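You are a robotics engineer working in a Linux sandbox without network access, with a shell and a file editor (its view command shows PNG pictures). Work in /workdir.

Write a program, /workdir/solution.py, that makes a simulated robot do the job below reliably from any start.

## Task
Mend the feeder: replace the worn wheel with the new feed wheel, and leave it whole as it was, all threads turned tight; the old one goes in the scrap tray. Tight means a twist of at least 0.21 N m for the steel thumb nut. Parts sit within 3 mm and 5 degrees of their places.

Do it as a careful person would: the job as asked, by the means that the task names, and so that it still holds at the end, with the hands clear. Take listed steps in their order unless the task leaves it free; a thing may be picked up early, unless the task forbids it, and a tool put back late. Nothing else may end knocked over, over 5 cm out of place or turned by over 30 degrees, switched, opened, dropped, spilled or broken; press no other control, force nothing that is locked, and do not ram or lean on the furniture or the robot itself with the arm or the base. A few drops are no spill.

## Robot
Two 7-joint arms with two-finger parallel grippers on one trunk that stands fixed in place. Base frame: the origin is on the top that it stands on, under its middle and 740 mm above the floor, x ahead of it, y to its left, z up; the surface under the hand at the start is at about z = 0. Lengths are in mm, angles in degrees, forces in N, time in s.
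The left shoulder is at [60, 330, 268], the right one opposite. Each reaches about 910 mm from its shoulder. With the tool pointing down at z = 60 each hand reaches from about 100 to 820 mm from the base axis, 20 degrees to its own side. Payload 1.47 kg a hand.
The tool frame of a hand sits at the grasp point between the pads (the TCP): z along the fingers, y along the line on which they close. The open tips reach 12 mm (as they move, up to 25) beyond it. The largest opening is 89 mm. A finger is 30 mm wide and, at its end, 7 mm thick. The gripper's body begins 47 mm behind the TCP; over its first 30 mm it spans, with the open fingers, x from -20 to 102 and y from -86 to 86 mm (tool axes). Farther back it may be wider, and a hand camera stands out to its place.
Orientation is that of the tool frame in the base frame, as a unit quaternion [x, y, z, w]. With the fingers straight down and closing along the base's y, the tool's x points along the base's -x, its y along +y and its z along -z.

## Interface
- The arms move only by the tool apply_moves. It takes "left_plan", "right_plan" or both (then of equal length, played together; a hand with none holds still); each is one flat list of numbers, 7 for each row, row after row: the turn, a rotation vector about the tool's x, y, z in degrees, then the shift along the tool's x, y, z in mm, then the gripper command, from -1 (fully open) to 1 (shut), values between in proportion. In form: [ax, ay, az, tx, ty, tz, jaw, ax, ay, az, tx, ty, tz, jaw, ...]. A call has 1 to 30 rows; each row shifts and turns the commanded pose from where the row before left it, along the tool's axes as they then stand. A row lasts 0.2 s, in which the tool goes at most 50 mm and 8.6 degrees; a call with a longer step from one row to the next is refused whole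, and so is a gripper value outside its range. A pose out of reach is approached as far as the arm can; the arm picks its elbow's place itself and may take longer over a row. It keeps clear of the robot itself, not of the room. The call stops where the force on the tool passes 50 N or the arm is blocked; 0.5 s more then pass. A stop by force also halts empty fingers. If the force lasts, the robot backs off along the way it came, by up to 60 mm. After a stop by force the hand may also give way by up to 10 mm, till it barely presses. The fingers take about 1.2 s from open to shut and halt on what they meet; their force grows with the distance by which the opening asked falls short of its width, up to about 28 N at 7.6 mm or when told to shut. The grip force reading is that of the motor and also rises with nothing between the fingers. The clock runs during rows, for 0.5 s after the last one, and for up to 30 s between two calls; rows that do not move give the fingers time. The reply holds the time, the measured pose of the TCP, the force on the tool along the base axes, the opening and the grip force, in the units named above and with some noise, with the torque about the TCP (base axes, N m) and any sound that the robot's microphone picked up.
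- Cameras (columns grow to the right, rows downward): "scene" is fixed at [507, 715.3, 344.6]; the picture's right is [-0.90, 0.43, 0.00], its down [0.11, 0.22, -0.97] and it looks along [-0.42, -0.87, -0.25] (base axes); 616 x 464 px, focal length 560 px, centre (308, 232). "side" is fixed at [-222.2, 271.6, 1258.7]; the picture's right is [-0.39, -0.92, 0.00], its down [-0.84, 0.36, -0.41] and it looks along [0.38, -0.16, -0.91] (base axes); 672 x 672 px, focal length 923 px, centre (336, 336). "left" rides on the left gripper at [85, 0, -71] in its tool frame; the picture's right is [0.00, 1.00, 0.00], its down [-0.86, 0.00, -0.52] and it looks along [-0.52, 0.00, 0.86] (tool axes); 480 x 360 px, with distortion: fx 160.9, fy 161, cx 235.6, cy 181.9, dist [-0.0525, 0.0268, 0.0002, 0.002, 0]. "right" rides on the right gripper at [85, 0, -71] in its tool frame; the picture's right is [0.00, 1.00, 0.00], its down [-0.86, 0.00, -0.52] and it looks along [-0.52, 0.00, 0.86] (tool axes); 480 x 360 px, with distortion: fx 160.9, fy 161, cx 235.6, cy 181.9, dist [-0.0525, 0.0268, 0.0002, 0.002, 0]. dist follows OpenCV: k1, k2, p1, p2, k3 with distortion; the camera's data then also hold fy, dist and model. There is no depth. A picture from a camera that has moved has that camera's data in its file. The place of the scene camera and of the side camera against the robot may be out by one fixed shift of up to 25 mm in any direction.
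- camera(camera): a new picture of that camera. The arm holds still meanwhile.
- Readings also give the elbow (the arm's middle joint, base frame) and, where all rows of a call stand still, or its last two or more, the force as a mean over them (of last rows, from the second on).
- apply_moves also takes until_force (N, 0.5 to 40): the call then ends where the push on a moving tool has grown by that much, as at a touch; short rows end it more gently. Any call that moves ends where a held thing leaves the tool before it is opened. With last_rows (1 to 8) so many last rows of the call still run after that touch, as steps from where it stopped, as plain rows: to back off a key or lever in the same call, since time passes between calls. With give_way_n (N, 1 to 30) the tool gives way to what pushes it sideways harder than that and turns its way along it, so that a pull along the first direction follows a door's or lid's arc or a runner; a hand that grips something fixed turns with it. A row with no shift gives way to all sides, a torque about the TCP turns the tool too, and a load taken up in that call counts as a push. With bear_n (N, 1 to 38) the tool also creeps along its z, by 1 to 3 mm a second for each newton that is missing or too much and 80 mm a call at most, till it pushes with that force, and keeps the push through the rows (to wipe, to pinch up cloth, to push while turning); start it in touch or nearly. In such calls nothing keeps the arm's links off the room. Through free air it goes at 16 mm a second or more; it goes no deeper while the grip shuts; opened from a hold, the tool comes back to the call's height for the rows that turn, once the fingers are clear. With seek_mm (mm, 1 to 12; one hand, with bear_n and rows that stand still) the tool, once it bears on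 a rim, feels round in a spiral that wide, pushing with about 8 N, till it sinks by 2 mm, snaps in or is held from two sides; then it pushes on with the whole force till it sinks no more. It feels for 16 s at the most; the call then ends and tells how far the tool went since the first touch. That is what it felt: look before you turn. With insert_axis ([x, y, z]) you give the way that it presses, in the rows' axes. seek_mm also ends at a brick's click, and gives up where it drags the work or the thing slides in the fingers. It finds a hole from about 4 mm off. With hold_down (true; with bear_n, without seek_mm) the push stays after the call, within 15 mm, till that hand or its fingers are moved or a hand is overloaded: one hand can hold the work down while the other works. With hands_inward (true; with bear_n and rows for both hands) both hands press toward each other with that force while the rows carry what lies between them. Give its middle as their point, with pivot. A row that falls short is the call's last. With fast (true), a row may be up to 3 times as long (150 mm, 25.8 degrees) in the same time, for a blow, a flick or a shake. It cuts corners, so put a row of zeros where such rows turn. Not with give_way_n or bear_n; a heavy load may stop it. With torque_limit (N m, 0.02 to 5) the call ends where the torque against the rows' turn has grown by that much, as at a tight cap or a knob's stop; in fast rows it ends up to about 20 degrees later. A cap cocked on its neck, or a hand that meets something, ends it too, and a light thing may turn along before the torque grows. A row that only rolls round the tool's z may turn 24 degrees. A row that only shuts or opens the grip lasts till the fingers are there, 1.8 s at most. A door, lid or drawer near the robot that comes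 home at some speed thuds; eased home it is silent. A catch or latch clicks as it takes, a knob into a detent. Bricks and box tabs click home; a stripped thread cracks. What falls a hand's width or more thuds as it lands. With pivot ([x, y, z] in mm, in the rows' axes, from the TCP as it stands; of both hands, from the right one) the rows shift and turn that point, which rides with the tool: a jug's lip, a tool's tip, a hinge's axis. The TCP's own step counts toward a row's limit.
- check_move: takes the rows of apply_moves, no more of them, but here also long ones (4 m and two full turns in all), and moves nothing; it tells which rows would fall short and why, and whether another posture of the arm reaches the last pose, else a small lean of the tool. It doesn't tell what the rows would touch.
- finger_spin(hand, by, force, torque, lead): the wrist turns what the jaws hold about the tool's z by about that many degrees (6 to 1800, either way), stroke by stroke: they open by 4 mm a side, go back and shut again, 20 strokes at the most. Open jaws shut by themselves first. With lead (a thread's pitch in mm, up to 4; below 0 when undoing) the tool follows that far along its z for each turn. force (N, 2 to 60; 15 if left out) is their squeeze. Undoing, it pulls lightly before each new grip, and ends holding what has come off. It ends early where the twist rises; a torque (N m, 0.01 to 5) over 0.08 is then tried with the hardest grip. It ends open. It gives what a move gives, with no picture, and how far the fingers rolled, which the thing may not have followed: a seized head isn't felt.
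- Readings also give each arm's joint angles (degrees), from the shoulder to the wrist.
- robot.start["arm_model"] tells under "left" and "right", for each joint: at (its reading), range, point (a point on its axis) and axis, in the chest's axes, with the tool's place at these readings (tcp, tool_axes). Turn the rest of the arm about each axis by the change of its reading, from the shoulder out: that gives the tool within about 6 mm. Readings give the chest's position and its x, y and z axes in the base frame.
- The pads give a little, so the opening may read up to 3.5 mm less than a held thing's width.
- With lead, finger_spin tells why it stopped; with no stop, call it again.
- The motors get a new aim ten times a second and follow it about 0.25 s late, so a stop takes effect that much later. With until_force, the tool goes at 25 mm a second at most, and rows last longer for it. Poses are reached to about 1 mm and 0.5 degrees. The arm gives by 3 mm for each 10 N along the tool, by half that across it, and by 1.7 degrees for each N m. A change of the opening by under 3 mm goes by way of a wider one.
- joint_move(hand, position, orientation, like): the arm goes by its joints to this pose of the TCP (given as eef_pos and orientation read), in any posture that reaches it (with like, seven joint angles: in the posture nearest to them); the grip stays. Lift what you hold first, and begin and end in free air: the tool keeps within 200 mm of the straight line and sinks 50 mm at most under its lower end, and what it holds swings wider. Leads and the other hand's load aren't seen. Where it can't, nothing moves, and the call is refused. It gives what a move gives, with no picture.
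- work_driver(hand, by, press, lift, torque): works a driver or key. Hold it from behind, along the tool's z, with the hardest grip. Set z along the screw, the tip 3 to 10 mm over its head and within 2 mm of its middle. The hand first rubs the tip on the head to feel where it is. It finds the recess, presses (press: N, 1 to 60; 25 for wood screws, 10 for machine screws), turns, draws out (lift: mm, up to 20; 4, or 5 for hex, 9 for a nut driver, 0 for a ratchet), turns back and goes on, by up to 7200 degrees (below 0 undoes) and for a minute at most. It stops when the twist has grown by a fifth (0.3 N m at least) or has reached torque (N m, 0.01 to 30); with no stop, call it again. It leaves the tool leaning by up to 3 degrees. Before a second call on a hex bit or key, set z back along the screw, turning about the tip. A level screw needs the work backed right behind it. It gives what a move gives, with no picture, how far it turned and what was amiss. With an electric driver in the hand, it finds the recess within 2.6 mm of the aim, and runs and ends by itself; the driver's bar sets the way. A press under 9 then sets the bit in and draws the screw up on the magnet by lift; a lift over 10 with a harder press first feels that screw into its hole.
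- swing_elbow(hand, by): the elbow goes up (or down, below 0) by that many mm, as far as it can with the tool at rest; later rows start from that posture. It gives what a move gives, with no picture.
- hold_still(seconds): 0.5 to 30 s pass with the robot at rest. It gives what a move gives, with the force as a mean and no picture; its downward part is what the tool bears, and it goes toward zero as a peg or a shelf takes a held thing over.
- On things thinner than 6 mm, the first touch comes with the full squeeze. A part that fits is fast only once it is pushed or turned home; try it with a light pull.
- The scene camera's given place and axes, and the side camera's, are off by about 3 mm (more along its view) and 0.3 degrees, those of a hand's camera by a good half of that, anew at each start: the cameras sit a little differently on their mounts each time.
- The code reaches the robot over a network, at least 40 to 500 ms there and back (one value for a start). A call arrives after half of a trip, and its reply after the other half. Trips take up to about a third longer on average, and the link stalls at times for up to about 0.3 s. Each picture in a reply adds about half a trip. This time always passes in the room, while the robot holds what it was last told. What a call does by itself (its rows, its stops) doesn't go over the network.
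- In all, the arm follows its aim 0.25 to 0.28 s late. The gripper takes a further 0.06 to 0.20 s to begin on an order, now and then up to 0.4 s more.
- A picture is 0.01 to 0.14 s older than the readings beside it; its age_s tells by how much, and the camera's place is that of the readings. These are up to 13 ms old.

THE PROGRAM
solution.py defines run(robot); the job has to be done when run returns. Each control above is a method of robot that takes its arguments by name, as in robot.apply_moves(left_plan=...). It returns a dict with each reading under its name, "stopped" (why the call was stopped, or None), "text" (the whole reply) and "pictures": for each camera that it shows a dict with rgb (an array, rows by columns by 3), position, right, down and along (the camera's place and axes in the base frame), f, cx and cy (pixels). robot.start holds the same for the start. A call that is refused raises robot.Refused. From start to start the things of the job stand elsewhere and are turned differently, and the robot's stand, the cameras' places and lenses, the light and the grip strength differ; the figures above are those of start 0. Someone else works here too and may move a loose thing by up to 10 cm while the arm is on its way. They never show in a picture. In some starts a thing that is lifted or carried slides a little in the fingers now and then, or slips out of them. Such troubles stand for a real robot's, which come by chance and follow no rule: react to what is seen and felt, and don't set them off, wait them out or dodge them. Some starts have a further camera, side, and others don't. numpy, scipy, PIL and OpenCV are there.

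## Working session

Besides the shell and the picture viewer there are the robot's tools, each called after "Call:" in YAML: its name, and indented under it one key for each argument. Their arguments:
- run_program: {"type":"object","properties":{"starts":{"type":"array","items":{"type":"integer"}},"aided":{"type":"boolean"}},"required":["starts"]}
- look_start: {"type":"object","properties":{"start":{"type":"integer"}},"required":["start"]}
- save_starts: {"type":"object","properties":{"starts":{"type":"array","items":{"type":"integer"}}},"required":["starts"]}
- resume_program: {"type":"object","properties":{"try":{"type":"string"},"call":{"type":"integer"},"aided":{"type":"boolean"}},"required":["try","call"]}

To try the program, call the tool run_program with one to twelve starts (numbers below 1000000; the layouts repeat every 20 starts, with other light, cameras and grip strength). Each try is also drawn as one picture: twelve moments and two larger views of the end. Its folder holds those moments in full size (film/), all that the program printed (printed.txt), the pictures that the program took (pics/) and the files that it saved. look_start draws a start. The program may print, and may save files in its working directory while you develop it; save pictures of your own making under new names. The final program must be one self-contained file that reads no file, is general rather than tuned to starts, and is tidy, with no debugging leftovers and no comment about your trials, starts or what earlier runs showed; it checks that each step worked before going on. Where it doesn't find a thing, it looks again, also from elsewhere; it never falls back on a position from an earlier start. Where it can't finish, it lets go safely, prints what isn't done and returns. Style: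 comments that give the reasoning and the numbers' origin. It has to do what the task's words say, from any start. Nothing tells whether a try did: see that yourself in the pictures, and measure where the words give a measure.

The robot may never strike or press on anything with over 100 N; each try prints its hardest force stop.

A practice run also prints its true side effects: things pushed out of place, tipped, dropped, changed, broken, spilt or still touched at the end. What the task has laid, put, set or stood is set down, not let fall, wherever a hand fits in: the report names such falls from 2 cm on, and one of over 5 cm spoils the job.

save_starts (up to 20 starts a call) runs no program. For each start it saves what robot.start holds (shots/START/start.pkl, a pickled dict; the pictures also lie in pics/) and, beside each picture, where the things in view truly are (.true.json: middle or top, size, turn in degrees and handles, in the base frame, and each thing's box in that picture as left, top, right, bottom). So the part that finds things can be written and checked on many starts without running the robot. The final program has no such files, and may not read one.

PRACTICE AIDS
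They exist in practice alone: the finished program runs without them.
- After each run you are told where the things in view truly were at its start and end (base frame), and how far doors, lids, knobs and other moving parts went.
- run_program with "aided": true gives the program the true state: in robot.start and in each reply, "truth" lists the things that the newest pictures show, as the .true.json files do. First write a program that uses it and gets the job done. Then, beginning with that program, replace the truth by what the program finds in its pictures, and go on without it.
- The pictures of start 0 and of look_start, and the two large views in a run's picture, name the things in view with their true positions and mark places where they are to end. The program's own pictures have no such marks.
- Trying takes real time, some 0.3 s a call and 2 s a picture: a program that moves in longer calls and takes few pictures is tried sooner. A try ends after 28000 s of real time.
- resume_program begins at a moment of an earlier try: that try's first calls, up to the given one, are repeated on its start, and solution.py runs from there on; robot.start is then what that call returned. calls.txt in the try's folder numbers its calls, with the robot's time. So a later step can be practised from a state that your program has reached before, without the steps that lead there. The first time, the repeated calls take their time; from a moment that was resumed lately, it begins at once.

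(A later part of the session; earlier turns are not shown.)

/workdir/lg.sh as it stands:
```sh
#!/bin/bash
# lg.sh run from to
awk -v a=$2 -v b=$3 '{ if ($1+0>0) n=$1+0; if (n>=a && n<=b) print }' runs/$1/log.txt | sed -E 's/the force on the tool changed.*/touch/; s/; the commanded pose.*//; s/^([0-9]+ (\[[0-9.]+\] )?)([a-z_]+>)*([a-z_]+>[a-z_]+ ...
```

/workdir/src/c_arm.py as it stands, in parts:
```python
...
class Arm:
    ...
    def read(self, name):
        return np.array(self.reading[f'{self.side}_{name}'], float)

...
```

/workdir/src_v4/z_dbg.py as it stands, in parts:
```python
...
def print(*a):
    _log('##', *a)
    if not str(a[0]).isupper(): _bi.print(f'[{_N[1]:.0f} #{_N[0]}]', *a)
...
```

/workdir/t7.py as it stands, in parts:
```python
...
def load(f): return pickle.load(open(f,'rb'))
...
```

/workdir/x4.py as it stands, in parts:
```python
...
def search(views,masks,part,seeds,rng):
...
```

View /workdir/runs/029_start114/film.png

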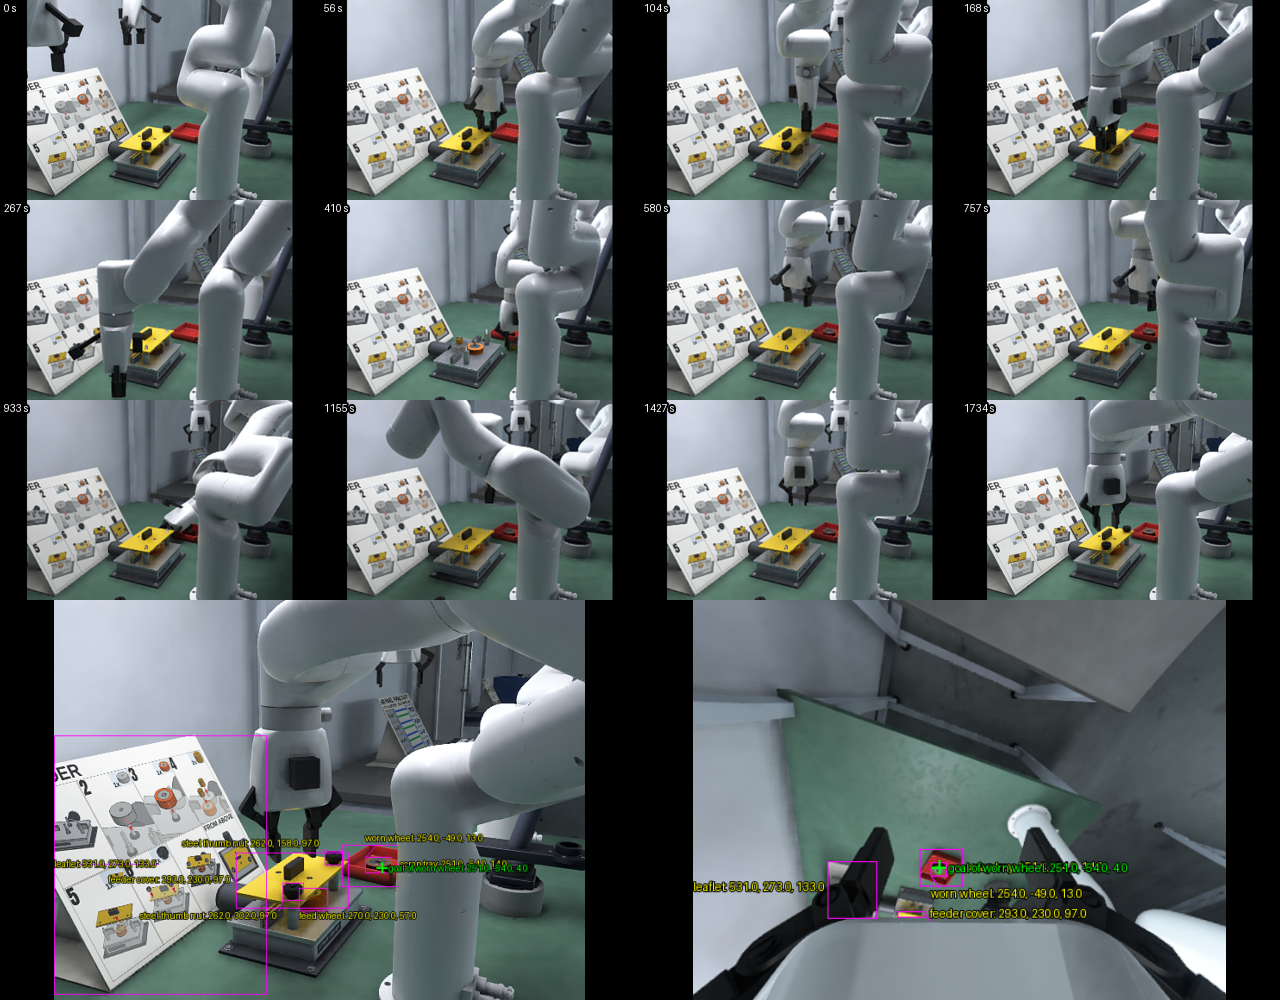

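```bash
cd /workdir; ./lg.sh 029_start114 376 411 250 | grep -v PIC | sed -E 's/F \[[^]]*\]//' | cut -c1-190; python3 - <<'E'
import pickle,numpy as np
d=pickle.load(open('/workdir/shots/0/start.pkl','rb')); m=d['arm_model']['left']
print(m if not isinstance(m,dict) else {k:v for k,v in m.items()})
E
```

```text
377 [639.3] carry_to>travel>move [196.9, 68.5, 349.4] h-14.4 tl [ 47. -12.]  w 26.0 J 51,-71,35,160,-18,54,66  
378 [643.2] carry_to>travel>move [197.8, 71.0, 172.1] h-14.9 tl [ 47.  -12.6]  w 26.0 J 96,-39,3,174,-69,63,128  
379 [644.9] park>set_down>move [194.9, 69.4, 58.5] h-14.8 tl [ 47.1 -12.4]  w 26.0 J 91,-3,7,169,-88,57,163  
380 [648.7] park>set_down>feel [196.3, 69.5, 26.2] h-14.7 tl [ 47.1 -12.3]  w 26.0 J 90,8,7,166,-94,58,172 STOP row 16 (left hand): touch
381 [649.8] park>set_down>feel [196.3, 69.5, 26.2] h-14.7 tl [ 47.1 -12.3]  w 26.0 J 90,8,7,166,-94,58,172 STOP row 3 (left hand): touch
382 [651.8] park>set_down>jaws [195.9, 70.0, 25.3] h-14.7 tl [ 47.1 -12.3]  w 42.1 J 90,8,7,166,-94,58,172  
383 [653.2] set_down>rise>move [197.9, 69.3, 169.8] h-14.9 tl [ 46.9 -12.5]  w 42.1 J 93,-38,5,173,-68,61,128  
384 locate>views_round>reaches CHK : row 2, 3, 4, 5 (row 2: joint 4 at its end (1 is at the shoulder); short by 3.0 mm 
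386 [656.9] views_round>travel>move [196.5, 27.2, 170.6] h255.0 tl [-0.1  0.1]  w 88.8 J 131,-46,-59,146,-42,68,-5  
389 [660.1] views_round>travel>move [243.4, 52.6, 170.1] h-16.6 tl [ 0.3 -0. ]  w 88.8 J 109,-35,-49,148,-30,60,65  
392 [663.0] views_round>travel>move [232.2, 97.5, 169.8] h56.4 tl [-0.1 -0.1]  w 88.8 J 88,-38,-33,156,-23,60,129  
## SEARCH 0.77 175 [((0.45), 0, 0), ((0.49), 50, -1), ((0.43), 90, -1), ((0.73), 180, 0)]
## LOCATE first thumb nut [221.61  63.47   5.  ] 180 91 0.73
395 [672.9] rescue>travel>move [221.0, 63.5, 171.2] h-74.5 tl [0.  0.3]  w 42.5 J 120,-49,-55,150,-41,70,19  
396 [674.3] reach_round>settle>move [221.8, 63.1, 46.7] h-73.8 tl [-0.3 -0. ]  w 42.5 J 133,-33,-83,157,-53,42,23  
397 [675.0] reach_round>settle>move [221.1, 63.4, 48.8] h-74.4 tl [ 0.3 -0. ]  w 42.5 J 132,-33,-81,157,-54,42,23  
398 [677.2] take>reach_round>feel [220.8, 63.9, 29.1] h-74.3 tl [ 0.3 -0. ]  w 42.5 J 138,-30,-89,157,-56,37,24  
399 [678.0] reach_round>settle>move [221.9, 63.6, 27.0] h-74.3 tl [ 0.3 -0. ]  w 42.5 J 139,-29,-90,157,-56,36,24  
400 [679.2] take>close_on>jaws [221.9, 63.6, 27.1] h-73.9 tl [ 0.3 -0. ]  w 27.5 J 139,-29,-90,157,-56,36,25  
401 [685.8] rescue>take>feel [222.7, 63.5, 143.0] h-73.9 tl [ 0.3 -0. ]  w 27.5 J 120,-46,-59,152,-43,64,20  
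402 [686.6] rescue>take>feel [222.7, 63.5, 148.2] h-73.9 tl [ 0.2 -0.1]  w 27.5 J 119,-46,-58,152,-43,64,20  
403 carry_over>choose>reaches CHK : row 3, 4, 5, 6 (row 3: joint 4 at its end (1 is at the shoulder); short by 4.0 mm 
405 [687.7] travel>rise>move [221.9, 62.6, 169.1] h-73.7 tl [ 0.3 -0. ]  w 27.5 J 119,-48,-55,150,-41,68,20  
406 [690.5] carry_to>travel>move [197.9, 70.6, 170.2] h-15.0 tl [ 46.9 -12.6]  w 27.5 J 94,-38,5,174,-68,61,128  
407 [692.2] park>set_down>move [195.3, 69.3, 59.9] h-14.9 tl [ 46.9 -12.5]  w 27.5 J 87,-4,10,169,-88,56,162  
408 [695.8] park>set_down>feel [195.8, 70.1, 26.0] h-14.9 tl [ 46.9 -12.5]  w 27.5 J 87,8,10,166,-94,58,172 STOP row 15 (left hand): touch
409 [697.0] park>set_down>feel [195.7, 70.1, 26.0] h-14.9 tl [ 46.9 -12.5]  w 27.5 J 87,8,10,166,-94,58,172 STOP row 3 (left hand): touch
410 [698.0] park>set_down>jaws [195.7, 70.2, 25.9] h-14.9 tl [ 46.9 -12.5]  w 41.5 J 87,8,10,166,-94,58,172  
411 [699.4] set_down>rise>move [194.4, 69.7, 168.2] h-15.0 tl [ 46.8 -12.6]  w 41.5 J 91,-38,8,174,-66,59,128  
{'at': [64.29, -45.77, -25.19, 125.29, -17.91, 97.25, -136.18], 'range': [[-175.0, 175.0], [-116.0, 118.0], [-175.0, 175.0], [-3.0, 181.0], [-175.0, 175.0], [-95.0, 178.0], [-175.0, 175.0]], 'point': [[60.0, 330.0, 0.0], [60.0, 330.0, 0.0], [-31.1, 519.2, 204.4], [3.4, 499.0, 238.5], [258.5, 287.5, 354.9], [258.5, 287.5, 354.9], [313.3, 234.9, 257.9]], 'axis': [[0.0, 0.0, -1.0], [0.901, 0.4338, 0.0], [0.3109, -0.6456, -0.6976], [0.6865, 0.6601, -0.3049], [-0.7161, 0.6865, -0.1262], [0.692, 0.7219, 0.0001], [-0.0001, 0.0, 1.0]], 'slides': [False, False, False, False, False, False, False], 'tcp': [313.3, 234.9, 108.1], 'tool_axes': [[-1.0, -0.0005, -0.0001], [-0.0005, 1.0, 0.0], [0.0001, 0.0, -1.0]]}
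```

```bash
cd /workdir; cat > z2.py <<'E'
import glob,re,sys,numpy as np
for f in sorted(glob.glob(f'runs/{sys.argv[1]}*/log.txt')):
    J=[];W=[]
    for l in open(f):
        m=re.search(r' J ([-0-9,]+)',l)
        if m and 'make_ready' not in l: J.append(list(map(int,m[1].split(',')))); W.append(l.split()[0]+':'+l.split()[2].split('>')[-2 if '>' in l.split()[2] else 0])
    J=np.array(J); i=J[:,1].argmin()
    print(f[5:-8],'min',J.min(0),'max',J.max(0),'unfolds',open(f).read().count('unfold>unfold')//3,'J3 pct',np.percentile(J[:,2],(10,50,90)),W[i])
E
python3 z2.py 029; ./lg.sh 029_start113 255 400 250 | grep -E 'close_on>jaws|set_down>jaws|LOCATE|Trouble|measure' | sed -E 's/F \[[^]]*\]//; s/\[\(. cover[^)]*\), //' | cut -c1-200
```

```text
029_start112 min [ -26  -74  -46  101  -39   22 -111] max [ 84  36  35 181  27  95 110] unfolds 1 J3 pct [-29.   7.  27.] 100:settle
029_start113 min [   5 -103  -87   52  -87   23 -135] max [146  52  33 181  43 106 136] unfolds 4 J3 pct [-54.  -19.   22.2] 136:stroke
029_start114 min [ -40 -115 -106   81 -110    1 -107] max [175  45  36 182  28 138 175] unfolds 7 J3 pct [-63. -17.  13.] 370:travel
029_start115 min [ -14  -57  -63  109  -42   23 -114] max [ 94  31  34 180  22  96 122] unfolds 3 J3 pct [-41. -16.  22.] 229:travel
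029_start116 min [   0  -56  -57  111  -37   21 -116] max [ 82  27  20 179  14  93 121] unfolds 1 J3 pct [-37.  -2.  17.] 10:travel
029_start117 min [   0  -56  -57  121  -29   22 -121] max [ 88  21  29 176  20  93 121] unfolds 1 J3 pct [-24.  10.  22.] 11:travel
029_start118 min [  -6  -66  -57  106  -41   20 -118] max [ 94  29  27 180  20  92 121] unfolds 1 J3 pct [-40.  -4.  21.] 191:travel
029_start119 min [ -29  -76  -46  114  -39   22 -109] max [ 84  29  46 181  27  95 108] unfolds 1 J3 pct [-30.   5.  28.] 392:screw_on
029_start120 min [  25 -103 -108  106  -88   27 -112] max [174  36  29 181  31 107 140] unfolds 1 J3 pct [-65.  -40.5  -6.3] 92:stroke
029_start122 min [ -24 -102  -64   50  -56   24 -137] max [133  54  50 181  40 111 137] unfolds 1 J3 pct [-52.   4.  40.] 461:screw_on
029_start123 min [   3 -117  -88   94  -89   26 -114] max [144  37  38 182  29 118 159] unfolds 1 J3 pct [-59.9 -39.   -6.1] 388:screw_on
029_start126 min [ -23  -86  -77  120  -68   21 -110] max [138  24  42 181  29 119 120] unfolds 2 J3 pct [-46. -14.  24.] 556:start_thread
268 [449.6] park>set_down>jaws [274.9, -143.1, 30.6] h249.4 tl [10.3 26.8]  w 66.2 J 92,45,-24,90,-2,72,-38  
283 [469.2] take>close_on>jaws [276.3, -142.8, 26.5] h-62.5 tl [0.2 0.1]  w 50.8 J 90,30,-25,116,20,38,-11  
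287 put_on>measure_in_hand>look PIC 18 (' wheel', 168, 128, 117, 18, 0), ('collar', 260, -68, 9, -154, 0), ('collar', 223, 130, 75, -90, 0), ('mb nut', 275, 319, 8, 109, 0), ('mb nut', 199, -41, 8, 29
## Trouble: the feed wheel has shifted in the fingers.
295 [492.1] park>set_down>jaws [244.8, -147.8, 26.4] h-68.7 tl [0.2 0. ]  w 65.5 J 97,30,-28,118,22,38,-15  
## LOCATE feed wheel [ 244.54 -146.77    9.  ] 0 0 0.85
323 [536.7] take>close_on>jaws [244.1, -147.8, 26.4] h-67.7 tl [0.  0.3]  w 50.7 J 60,26,8,119,-7,36,6  
327 put_on>measure_in_hand>look PIC 25 (' wheel', 171, 126, 121, 17, 0), ('collar', 260, -68, 9, -154, 0), ('collar', 223, 130, 75, -90, 0), ('mb nut', 275, 319, 8, 109, 0), ('mb nut', 199, -41, 8, 29
## Trouble: the feed wheel has shifted in the fingers.
335 [560.0] park>set_down>jaws [246.1, -144.4, 26.4] h-68.6 tl [0.4 0.3]  w 66.2 J 62,26,7,119,-6,35,4  
## LOCATE feed wheel [ 245.7  -143.66    9.  ] 0 0 0.85
358 [596.0] take>close_on>jaws [246.0, -143.8, 26.0] h-68.7 tl [0.2 0.3]  w 50.8 J 67,26,2,119,-2,35,1  
362 put_on>measure_in_hand>look PIC 32 (' wheel', 171, 128, 118, 17, 1), ('collar', 260, -68, 9, -154, 0), ('collar', 223, 130, 75, -90, 0), ('mb nut', 275, 319, 8, 109, 0), ('mb nut', 199, -41, 8, 29
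## Trouble: the feed wheel has shifted in the fingers.
370 [618.1] park>set_down>jaws [245.0, -147.4, 26.2] h-68.5 tl [ 0.1 -0.1]  w 66.6 J 68,26,1,119,-1,35,1  
## LOCATE feed wheel [ 244.2  -146.39    9.  ] 0 0 0.85
395 [657.1] take>close_on>jaws [243.8, -147.5, 27.1] h-68.6 tl [ 0.1 -0.1]  w 51.0 J 71,26,-2,119,2,35,-1  
## Trouble: the part slipped in the fingers.
```

```bash
cd /workdir; cat > z3.py <<'E'
import glob,re,sys,pickle,numpy as np
from scipy.spatial.transform import Rotation as R
m=pickle.load(open('shots/0/start.pkl','rb'))['arm_model']['left']
def fk(J):
    pts=np.array(m['point']+[m['tcp']],float); ax=np.array(m['axis'],float)
    for i in range(7):
        r=R.from_rotvec(ax[i]/np.linalg.norm(ax[i])*(J[i]-m['at'][i]),degrees=True)
        pts[i+1:]=pts[i]+r.apply(pts[i+1:]-pts[i]); ax[i+1:]=r.apply(ax[i+1:]) if i<6 else ax[i+1:]
    return pts+(0,0,268)
def rows(run):
    for l in open(f'runs/{run}/log.txt'):
        k=re.search(r' J ([-0-9,]+)',l)
        if k and 'make_ready' not in l:
            J=list(map(int,k[1].split(','))); yield int(l.split()[0]),'>'.join(l.split()[2].split('>')[-3:]),J,fk(J),re.search(r'h(-?[0-9.]+) tl',l)[1]
if __name__=='__main__':
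    if len(sys.argv)>2:
        for n,w,J,p,h in rows(sys.argv[1]):
            if int(sys.argv[2])<=n<=int(sys.argv[3]) and 'jaws' not in w and 'settle' not in w: print(n,w,p[7].round().astype(int),h,J,'elbow',p[3].round().astype(int),'wrist',p[4].round().astype(int))
    else:
        for f in sorted(glob.glob(f'runs/{sys.argv[1]}*')):
            r=list(rows(f[5:])); E=np.array([x[3][3] for x in r]); o=np.argsort(E[:,2])
            print(f[5:],'low',[(r[i][0],r[i][1].split('>')[0],*E[i].round().astype(int).tolist()) for i in o[:3]],'n<300',(E[:,2]<300).sum())
E
python3 z3.py 029; python3 z3.py 029_start123 76 110;  python3 z3.py 029_start123 378 400
```

```text
029_start112 low [(376, 'stroke', -85, 559, 392), (375, 'screw_on', -85, 559, 392), (372, 'stroke', -85, 559, 392)] n<300 0
029_start113 low [(136, 'unscrew', 181, 599, 232), (680, 'stroke', 177, 602, 232), (659, 'screw_on', 177, 602, 232)] n<300 48
029_start114 low [(371, 'recover', 344, 357, 181), (370, 'carry_to', 344, 357, 181), (669, 'reach_round', 255, 553, 243)] n<300 15
029_start115 low [(451, 'screw_on', 40, 552, 465), (428, 'screw_on', 44, 552, 465), (429, 'stroke', 40, 552, 465)] n<300 0
029_start116 low [(362, 'pick_up', -150, 380, 473), (10, 'look_from', -23, 528, 474), (150, 'set_down', -147, 375, 477)] n<300 0
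029_start117 low [(11, 'look_from', -22, 529, 474), (206, 'pick_up', -60, 469, 503), (217, 'travel', -56, 456, 512)] n<300 0
029_start118 low [(191, 'views_round', 105, 577, 428), (200, 'views_round', -133, 444, 464), (188, 'set_down', 10, 548, 465)] n<300 0
029_start119 low [(394, 'stroke', -84, 564, 383), (392, 'screw_on', -84, 564, 383), (393, 'screw_on', -84, 564, 383)] n<300 0
029_start120 low [(92, 'unscrew', 172, 603, 231), (93, 'grip_nut', 172, 603, 231), (416, 'screw_on', 172, 603, 231)] n<300 63
029_start122 low [(471, 'screw_on', 173, 604, 237), (472, 'stroke', 173, 604, 237), (462, 'stroke', 172, 604, 237)] n<300 19
029_start123 low [(388, 'screw_on', 248, 536, 164), (389, 'screw_on', 249, 538, 169), (390, 'stroke', 249, 538, 169)] n<300 164
029_start126 low [(556, 'screw_on', -14, 613, 325), (584, 'stroke', -13, 612, 329), (583, 'screw_on', -13, 612, 329)] n<300 0
80 take_off>unscrew>stroke [110  57 126] 41.0 [45, -37, 37, 162, 27, 52, 99] elbow [-63 409 527] wrist [ 70 123 373]
81 take_off>unscrew>feel [110  57 126] 41.0 [45, -37, 37, 162, 27, 52, 99] elbow [-63 409 527] wrist [ 70 123 373]
83 unscrew>stroke>grip_nut [114  59 125] 160.8 [89, -31, -11, 163, -8, 48, -114] elbow [ 68 437 546] wrist [107 134 372]
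86 take_off>unscrew>stroke [111  56 124] 181.0 [85, -30, -6, 163, -4, 47, -97] elbow [ 57 431 548] wrist [101 132 370]
87 take_off>unscrew [115  58 124] 41.2 [43, -37, 38, 162, 28, 52, 98] elbow [-67 404 527] wrist [ 73 122 371]
88 take_off>unscrew>feel [112  56 132] 40.9 [43, -38, 38, 161, 28, 54, 98] elbow [-70 407 524] wrist [ 71 120 379]
89 choose>rise>move [114  58 136] 40.9 [43, -39, 37, 161, 28, 55, 98] elbow [-73 410 522] wrist [ 73 123 383]
91 carry_to>travel>move [225 -25 134] -64.1 [46, -7, 19, 141, 3, 46, -2] elbow [ 57 308 565] wrist [191  41 381]
92 park>set_down>move [228 -20  56] -64.6 [45, 4, 19, 145, -2, 32, 1] elbow [ 97 268 557] wrist [199  47 304]
93 park>set_down>feel [225 -25  25] -64.6 [46, 10, 18, 145, -6, 26, 4] elbow [118 247 548] wrist [201  45 272]
94 park>set_down>feel [225 -25  25] -64.6 [46, 10, 18, 145, -6, 26, 4] elbow [118 247 548] wrist [201  45 272]
96 set_down>rise>move [229 -27 171] -64.6 [44, -11, 20, 138, 5, 52, -4] elbow [ 42 322 565] wrist [192  41 418]
98 grip_nut>travel>move [110 200 172] -67.4 [57, -83, 10, 175, 10, 88, -10] elbow [-103  564  355] wrist [ 70 264 419]
101 grip_nut>reach_round>feel [115 204 117] -67.8 [105, -100, -44, 181, -44, 100, 38] elbow [172 606 254] wrist [134 274 365]
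105 unscrew>stroke>grip_nut [113 198 120] 172.0 [111, -106, -48, 180, -48, 105, -77] elbow [201 588 221] wrist [142 273 365]
107 take_off>unscrew>stroke [114 202 119] 53.0 [105, -101, -44, 181, -44, 100, 159] elbow [172 605 249] wrist [135 276 365]
109 unscrew>stroke>grip_nut [115 203 120] 171.4 [110, -105, -47, 180, -47, 105, -78] elbow [196 592 227] wrist [141 274 366]
378 pick_up>take>feel [264 395  42] 17.8 [34, -63, -75, 174, -72, 64, 45] elbow [-123  515  413] wrist [195 432 288]
379 travel>rise>move [264 395 170] 17.8 [35, -76, -45, 164, -43, 87, 42] elbow [-144  518  375] wrist [193 428 416]
380 carry_to>travel>move [108 205 166] -7.2 [76, -83, -6, 176, -6, 88, 68] elbow [ -4 607 356] wrist [ 90 274 414]
383 start_thread>lower_to_pin>feel [112 202 129] -7.6 [96, -93, -32, 181, -32, 92, 89] elbow [118 620 297] wrist [121 278 376]
385 screw_on>start_thread>feel [112 200 125] -7.6 [100, -95, -37, 181, -37, 94, 93] elbow [142 616 284] wrist [126 276 371]
386 screw_on>start_thread>feel [113 202 125] -7.6 [100, -96, -37, 181, -37, 95, 93] elbow [142 616 279] wrist [127 277 372]
387 screw_on>start_thread>seek [112 200 125] -7.5 [100, -95, -37, 181, -37, 94, 93] elbow [142 616 284] wrist [126 276 371]
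388 screw_on>start_thread [110 202 122] 171.7 [124, -117, -51, 178, -52, 118, -66] elbow [248 536 164] wrist [151 268 369]
389 screw_on>start_thread>feel [112 204 121] 171.7 [124, -116, -51, 178, -52, 118, -66] elbow [249 538 169] wrist [150 266 369]
391 screw_on>stroke>grip_nut [114 202 123] 52.5 [101, -97, -39, 181, -39, 96, 154] elbow [149 614 273] wrist [129 277 370]
393 screw_on>stroke [111 203 120] 172.5 [112, -106, -47, 180, -47, 106, -75] elbow [205 586 222] wrist [140 273 367]
395 screw_on>stroke>grip_nut [113 200 122] 52.3 [102, -97, -40, 181, -40, 96, 155] elbow [154 612 272] wrist [130 275 368]
```

```bash
cd /workdir; ./lg.sh 029_start126 245 440 250 | sed -E 's/F \[[^]]*\]//; s/\[\(. cover[^)]*\), //' | cut -c1-170 > v/t.txt; grep -v CHK v/t.txt | grep -v settle | head -50; grep CHK v/t.txt | sed -E 's/^[0-9]+ //; s/row [0-9, ]+//g; s/short by.*//' | sort | uniq -c
```

```text
## Trouble: the fingers have no room at the feed wheel.
364 [448.5] recover>unfold>unfold [-0.0, 165.8, 350.1] h252.3 tl [ 8.6 27. ]  w 66.5 J 63,-41,31,125,8,119,-23  
365 [449.5] recover>unfold>unfold [-8.9, 144.1, 349.8] h252.2 tl [ 8.7 27.3]  w 66.5 J 61,-36,34,122,9,118,-21  {"row 1 (row 1: the arm would meet the robot's body; short
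366 [451.9] recover>unfold>unfold [290.2, 100.0, 350.2] h0.1 tl [-0.2 -0.1]  w 66.5 J 42,-29,2,124,1,85,44  
368 [459.3] views_round>travel>move [-4.1, 183.7, 349.7] h168.9 tl [ 0.5 -0. ]  w 88.7 J 115,-62,-0,140,-1,102,-76  
369 [461.7] views_round>travel>move [-77.3, 206.8, 349.2] h112.3 tl [0.5 0.2]  w 88.7 J 138,-57,0,139,-0,99,-110  
370 [463.5] views_round>travel>move [-77.1, 206.2, 170.3] h112.0 tl [ 0.1 -0.1]  w 88.7 J 138,-64,0,171,0,73,-110  
371 locate>views_round>look PIC 16 (' wheel', 23, 244, 9, -54, 0), ('collar', 273, 180, 75, -90, 0), ('mb nut', 276, 380, 8, 49, 0), ('mb nut', 201, 20, 8, 17, 0), (' whe
373 [467.4] views_round>travel>move [-46.0, 178.3, 169.8] h195.1 tl [-0.3 -0.2]  w 88.7 J 111,-66,13,171,12,74,-52  
374 locate>views_round>look PIC 17 (' wheel', 23, 244, 9, -54, 0), ('collar', 273, 180, 75, -90, 0), ('mb nut', 276, 380, 8, 49, 0), ('mb nut', 201, 20, 8, 17, 0), (' whe
376 [472.0] views_round>travel>move [28.8, 182.0, 170.4] h-62.0 tl [ 0. -0.]  w 88.7 J 76,-82,22,174,22,88,17  
377 locate>views_round>look PIC 18 (' wheel', 23, 244, 9, -54, 0), ('collar', 273, 180, 75, -90, 0), ('mb nut', 276, 380, 8, 49, 0), ('mb nut', 201, 20, 8, 17, 0), (' whe
379 [476.4] views_round>travel>move [76.8, 168.5, 170.0] h25.8 tl [-0.2  0.3]  w 88.7 J 56,-78,25,172,24,86,85  
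380 locate>views_round>look PIC 19 (' wheel', 23, 244, 9, -54, 0), ('collar', 276, 21, 9, 171, 0), ('mb nut', 276, 380, 8, 49, 0), ('mb nut', 201, 20, 8, 17, 0), (' wheel
## SEARCH 0.83 2 [((0.82), 0, 0), ((0.34), 90, -1)]
## LOCATE feed wheel [ 22.83 243.35   9.  ] 0 0 0.82
388 [487.5] pick_up>travel>move [7.8, 165.4, 169.3] h260.2 tl [ 4.9 28.2]  w 66.2 J 91,-30,12,153,6,86,-2  
389 pick_up>still_there>look PIC 20 (' wheel', 23, 244, 9, -54, 0), ('collar', 273, 180, 75, -90, 0), ('mb nut', 276, 380, 8, 49, 0), ('mb nut', 201, 20, 8, 17, 0), (' wh
390 [489.6] fetch>pick_up>move [16.2, 214.6, 81.0] h260.9 tl [ 4.7 28.1]  w 66.2 J 92,-30,15,170,10,70,-2  
391 pick_up>still_there>look PIC 21 (' wheel', 23, 244, 9, -54, 0), ('mb nut', 276, 380, 8, 49, 0), ('mb nut', 201, 20, 8, 17, 0), (' wheel', 179, -138, 13, 164, 0), ('p 
393 [494.2] take>reach_round>feel [23.8, 241.9, 30.8] h264.7 tl [ 2.8 28.6]  w 66.2 J 91,-24,16,177,13,56,-1  
395 [497.3] take>close_on>jaws [22.9, 241.7, 31.1] h265.8 tl [ 1.8 28.7]  w 51.2 J 91,-24,15,177,13,56,-1  
396 [498.9] pick_up>take>feel [23.3, 235.0, 42.6] h265.7 tl [ 1.8 28.7]  w 51.2 J 92,-26,13,176,11,60,-0  
397 [500.8] choose>rise>move [19.2, 181.5, 135.8] h265.8 tl [ 1.7 28.6]  w 51.2 J 89,-31,11,160,8,81,-0  
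399 [507.2] carry_to>travel>move [394.1, 377.6, 138.8] h45.8 tl [-19.9 -20.6]  w 51.2 J 26,4,-44,129,17,76,19  
400 [508.9] park>set_down>move [363.0, 347.6, 63.6] h45.9 tl [-19.8 -20.6]  w 51.2 J 27,8,-41,140,23,63,15  
401 [513.2] park>set_down>feel [349.3, 334.6, 30.9] h45.8 tl [-19.9 -20.6]  w 51.2 J 31,12,-42,144,29,58,11 STOP row 18 (left hand): touch
402 [514.8] park>set_down>feel [349.1, 334.7, 30.9] h45.8 tl [-19.9 -20.6]  w 51.2 J 31,12,-42,144,29,58,11 STOP row 4 (left hand): touch
403 [516.3] park>set_down>jaws [349.2, 334.7, 30.8] h45.8 tl [-19.9 -20.6]  w 65.8 J 31,12,-42,144,29,58,11  
404 [518.2] set_down>rise>move [404.5, 392.5, 171.0] h46.0 tl [-19.7 -20.6]  w 65.8 J 27,4,-46,123,15,82,20  
405 fetch>park>look PIC 22 (' wheel', 348, 333, 9, 86, 0), ('collar', 273, 180, 75, -90, 0), ('mb nut', 276, 380, 8, 49, 0), ('mb nut', 201, 20, 8, 17, 0), (' wheel', 179
407 [521.1] pick_up>travel>move [347.9, 333.8, 170.3] h56.8 tl [-0.1  0.1]  w 65.8 J 22,-36,-22,156,-15,58,69  
408 pick_up>still_there>look PIC 23 (' wheel', 348, 333, 9, 86, 0), ('collar', 276, 21, 9, 171, 0), ('collar', 273, 180, 75, -90, 0), ('mb nut', 276, 380, 8, 49, 0), ('mb
409 [523.3] fetch>pick_up>move [348.3, 334.0, 76.9] h56.2 tl [-0.1 -0.1]  w 65.8 J 22,-21,-26,164,-15,36,66  
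410 pick_up>still_there>look PIC 24 (' wheel', 348, 333, 9, 86, 0), ('mb nut', 276, 380, 8, 49, 0), ('mb nut', 201, 20, 8, 17, 0), (' wheel', 179, -138, 13, 164, 0)]
412 [527.5] take>reach_round>feel [348.0, 332.2, 25.7] h55.2 tl [-0.  -0.2]  w 65.8 J 26,-8,-29,166,-10,21,62  
414 [530.6] take>close_on>jaws [348.2, 333.2, 26.9] h55.2 tl [ 0.1 -0.1]  w 52.1 J 26,-8,-29,166,-10,21,62  
415 [532.0] pick_up>take>feel [347.4, 333.7, 38.2] h55.2 tl [ 0.1 -0.1]  w 52.1 J 24,-11,-28,166,-12,25,63  
416 [533.6] travel>rise>move [346.5, 332.7, 136.3] h55.2 tl [0. 0.]  w 52.1 J 22,-32,-24,160,-16,51,67  
417 [536.2] carry_to>travel>move [220.5, 181.0, 136.3] h-0.3 tl [0.1 0.2]  w 52.1 J 52,-50,-10,171,-10,59,50  
418 put_on>measure_in_hand>look PIC 25 (' wheel', 220, 181, 119, 30, 0), ('collar', 276, 21, 9, 171, 0), ('collar', 273, 180, 75, -90, 0), ('mb nut', 276, 380, 8, 49, 0),
420 [539.8] put_on>lower_to_pin>feel [219.2, 179.4, 115.9] h-2.2 tl [ 0.1 -0.3]  w 52.1 J 52,-48,-11,174,-10,53,48  
421 [543.7] put_on>feel [219.9, 179.3, 90.3] h-2.2 tl [ 0.2 -0.3]  w 52.1 J 52,-42,-12,176,-11,46,48 STOP row 16 (left hand): touch
422 [545.3] put_on>feel [220.0, 179.4, 90.2] h-2.2 tl [ 0.2 -0.3]  w 52.1 J 52,-42,-12,176,-11,46,48 STOP row 4 (left hand): touch
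423 [550.2] put_on>seek [220.3, 180.6, 75.0] h-2.3 tl [-0.1 -0.5]  w 52.1 J 51,-39,-12,177,-11,41,47 STOP row 3 (left hand): it sank and bears again, or is held from two 
424 [551.5] put_on>feel [220.3, 180.5, 75.0] h-2.3 tl [-0.1 -0.5]  w 52.1 J 51,-38,-12,177,-11,41,47 STOP row 2 (left hand): touch
425 [553.0] put_on>jaws [220.3, 180.6, 75.0] h-2.3 tl [-0.1 -0.5]  w 66.5 J 51,-38,-12,177,-11,41,47  
426 [554.4] travel>rise>move [219.6, 180.7, 170.2] h-2.3 tl [-0.  -0.5]  w 66.5 J 51,-54,-8,167,-7,66,47  
427 [555.4] sits>travel>move [220.8, 180.4, 170.8] h-2.3 tl [-0.1  0. ]  w 66.5 J 52,-53,-8,167,-7,66,47  
428 put_on>sits>look PIC 26 (' wheel', 220, 180, 57, 29, 0), ('collar', 276, 21, 9, 171, 0), ('collar', 273, 180, 75, -90, 0), ('mb nut', 276, 380, 8, 49, 0), ('mb nut', 
      1 pick_up>choose>reaches CHK : (: joint 4 at its end (1 is at the shoulder); 
      5 pick_up>choose>reaches CHK : (: the arm would meet the robot's body; 
    119 rescue>choose>reaches CHK : (: the arm would meet the robot's body; 
```

```bash
cd /workdir; ./lg.sh 029_start126 195 365 250 | sed -E 's/F \[[^]]*\]//; s/\[\(. cover[^)]*\), //' | cut -c1-190 | grep -v settle | awk '/CHK/{n++; if(n>12) next} {print}' | tail -42; grep -E 'PIC [1-5] ' runs/029_start126/log.txt | grep -oE "' wheel', [0-9-]+, [0-9-]+, 9"
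```

```text
195 [380.2] lay_in_tray>set_down>feel [179.1, -137.5, 30.6] h253.7 tl [-0.1 -0.4]  w 51.7 J 47,24,28,126,-19,34,-17 STOP row 3 (left hand): touch
196 [381.6] lay_in_tray>set_down>jaws [179.1, -137.5, 30.6] h253.7 tl [-0.1 -0.4]  w 66.5 J 47,24,28,126,-19,34,-17  
197 [383.2] set_down>rise>move [177.6, -137.5, 170.4] h253.7 tl [-0.1 -0.5]  w 66.5 J 41,7,35,120,-5,54,-27  
198 scrap>look PIC 12 (' wheel', 77, 218, 9, -60, 0), ('collar', 276, 21, 9, 171, 0), ('collar', 273, 180, 75, -90, 0), ('mb nut', 276, 380, 8, 49, 0), ('mb nut', 201, 20, 8, 17, 0), (' whee
199 pick_up>choose>reaches CHK : row 7, 8 (row 7: the arm would meet the robot's body; short by 19.0 mm and 0.0 deg
200 pick_up>choose>reaches CHK : row 7, 8 (row 7: the arm would meet the robot's body; short by 13.0 mm and 0.0 deg
201 pick_up>choose>reaches CHK : row 7, 8 (row 7: the arm would meet the robot's body; short by 10.0 mm and 1.0 deg
202 pick_up>choose>reaches CHK : row 7 (row 7: the arm would meet the robot's body; short by 3.0 mm and 0.0 degrees
203 pick_up>choose>reaches CHK : row 7, 8 (row 7: the arm would meet the robot's body; short by 19.0 mm and 0.0 deg
204 pick_up>choose>reaches CHK : row 7 (row 7: the arm would meet the robot's body; short by 3.0 mm and 0.0 degrees
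205 pick_up>choose>reaches CHK : row 8 (row 8: the arm would meet the robot's body; short by 5.0 mm and 0.0 degrees
206 pick_up>choose>reaches CHK : row 7, 8 (row 7: the arm would meet the robot's body; short by 19.0 mm and 1.0 deg
207 pick_up>choose>reaches CHK : row 7, 8 (row 7: the arm would meet the robot's body; short by 7.0 mm and 0.0 degr
208 pick_up>choose>reaches CHK : row 7, 8 (row 7: the arm would meet the robot's body; short by 10.0 mm and 1.0 deg
209 pick_up>choose>reaches CHK : row 7, 8 (row 7: the arm would meet the robot's body; short by 8.0 mm and 1.0 degr
210 pick_up>choose>reaches CHK : row 7 (row 7: the arm would meet the robot's body; short by 6.0 mm and 0.0 degrees
213 [391.4] pick_up>travel>move [90.0, 137.6, 171.5] h-81.5 tl [-4.1 28.5]  w 66.5 J 45,-29,34,149,10,86,-14  
214 pick_up>still_there>look PIC 13 (' wheel', 77, 218, 9, -60, 0), ('collar', 273, 180, 75, -90, 0), ('mb nut', 276, 380, 8, 49, 0), ('mb nut', 201, 20, 8, 17, 0), (' wheel', 179, -138, 13,
215 [393.5] fetch>pick_up>move [80.2, 188.7, 78.8] h-81.3 tl [-4.4 28.5]  w 66.5 J 48,-28,37,166,15,69,-14  
216 pick_up>still_there>look PIC 14 (' wheel', 23, 244, 9, -54, 0), ('mb nut', 276, 380, 8, 49, 0), ('mb nut', 201, 20, 8, 17, 0), (' wheel', 179, -138, 13, 164, 0), ('p tray', 180, -135, 14
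217 [395.6] choose>rise>move [86.1, 156.0, 137.8] h-81.4 tl [-4.3 28.3]  w 66.5 J 47,-30,34,156,12,81,-14  
223 [398.4] travel>rise>move [89.4, 137.8, 169.8] h-81.4 tl [-4.4 28.3]  w 66.5 J 46,-29,33,149,11,86,-14  
224 [400.4] pick_up>travel>move [-0.8, 166.4, 171.0] h252.2 tl [ 8.6 27.2]  w 66.5 J 64,-39,42,152,17,90,-20  
225 pick_up>still_there>look PIC 15 (' wheel', 23, 244, 9, -54, 0), ('collar', 273, 180, 75, -90, 0), ('mb nut', 276, 380, 8, 49, 0), ('mb nut', 201, 20, 8, 17, 0), (' wheel', 179, -138, 13,
## Trouble: the fingers have no room at the feed wheel.
364 [448.5] recover>unfold>unfold [-0.0, 165.8, 350.1] h252.3 tl [ 8.6 27. ]  w 66.5 J 63,-41,31,125,8,119,-23  
365 [449.5] recover>unfold>unfold [-8.9, 144.1, 349.8] h252.2 tl [ 8.7 27.3]  w 66.5 J 61,-36,34,122,9,118,-21  {"row 1 (row 1: the arm would meet the robot's body; short by 5.0 mm and 0.0 d
' wheel', 77, 218, 9
' wheel', 77, 218, 9
' wheel', 77, 218, 9
' wheel', 77, 218, 9
' wheel', 77, 218, 9
```

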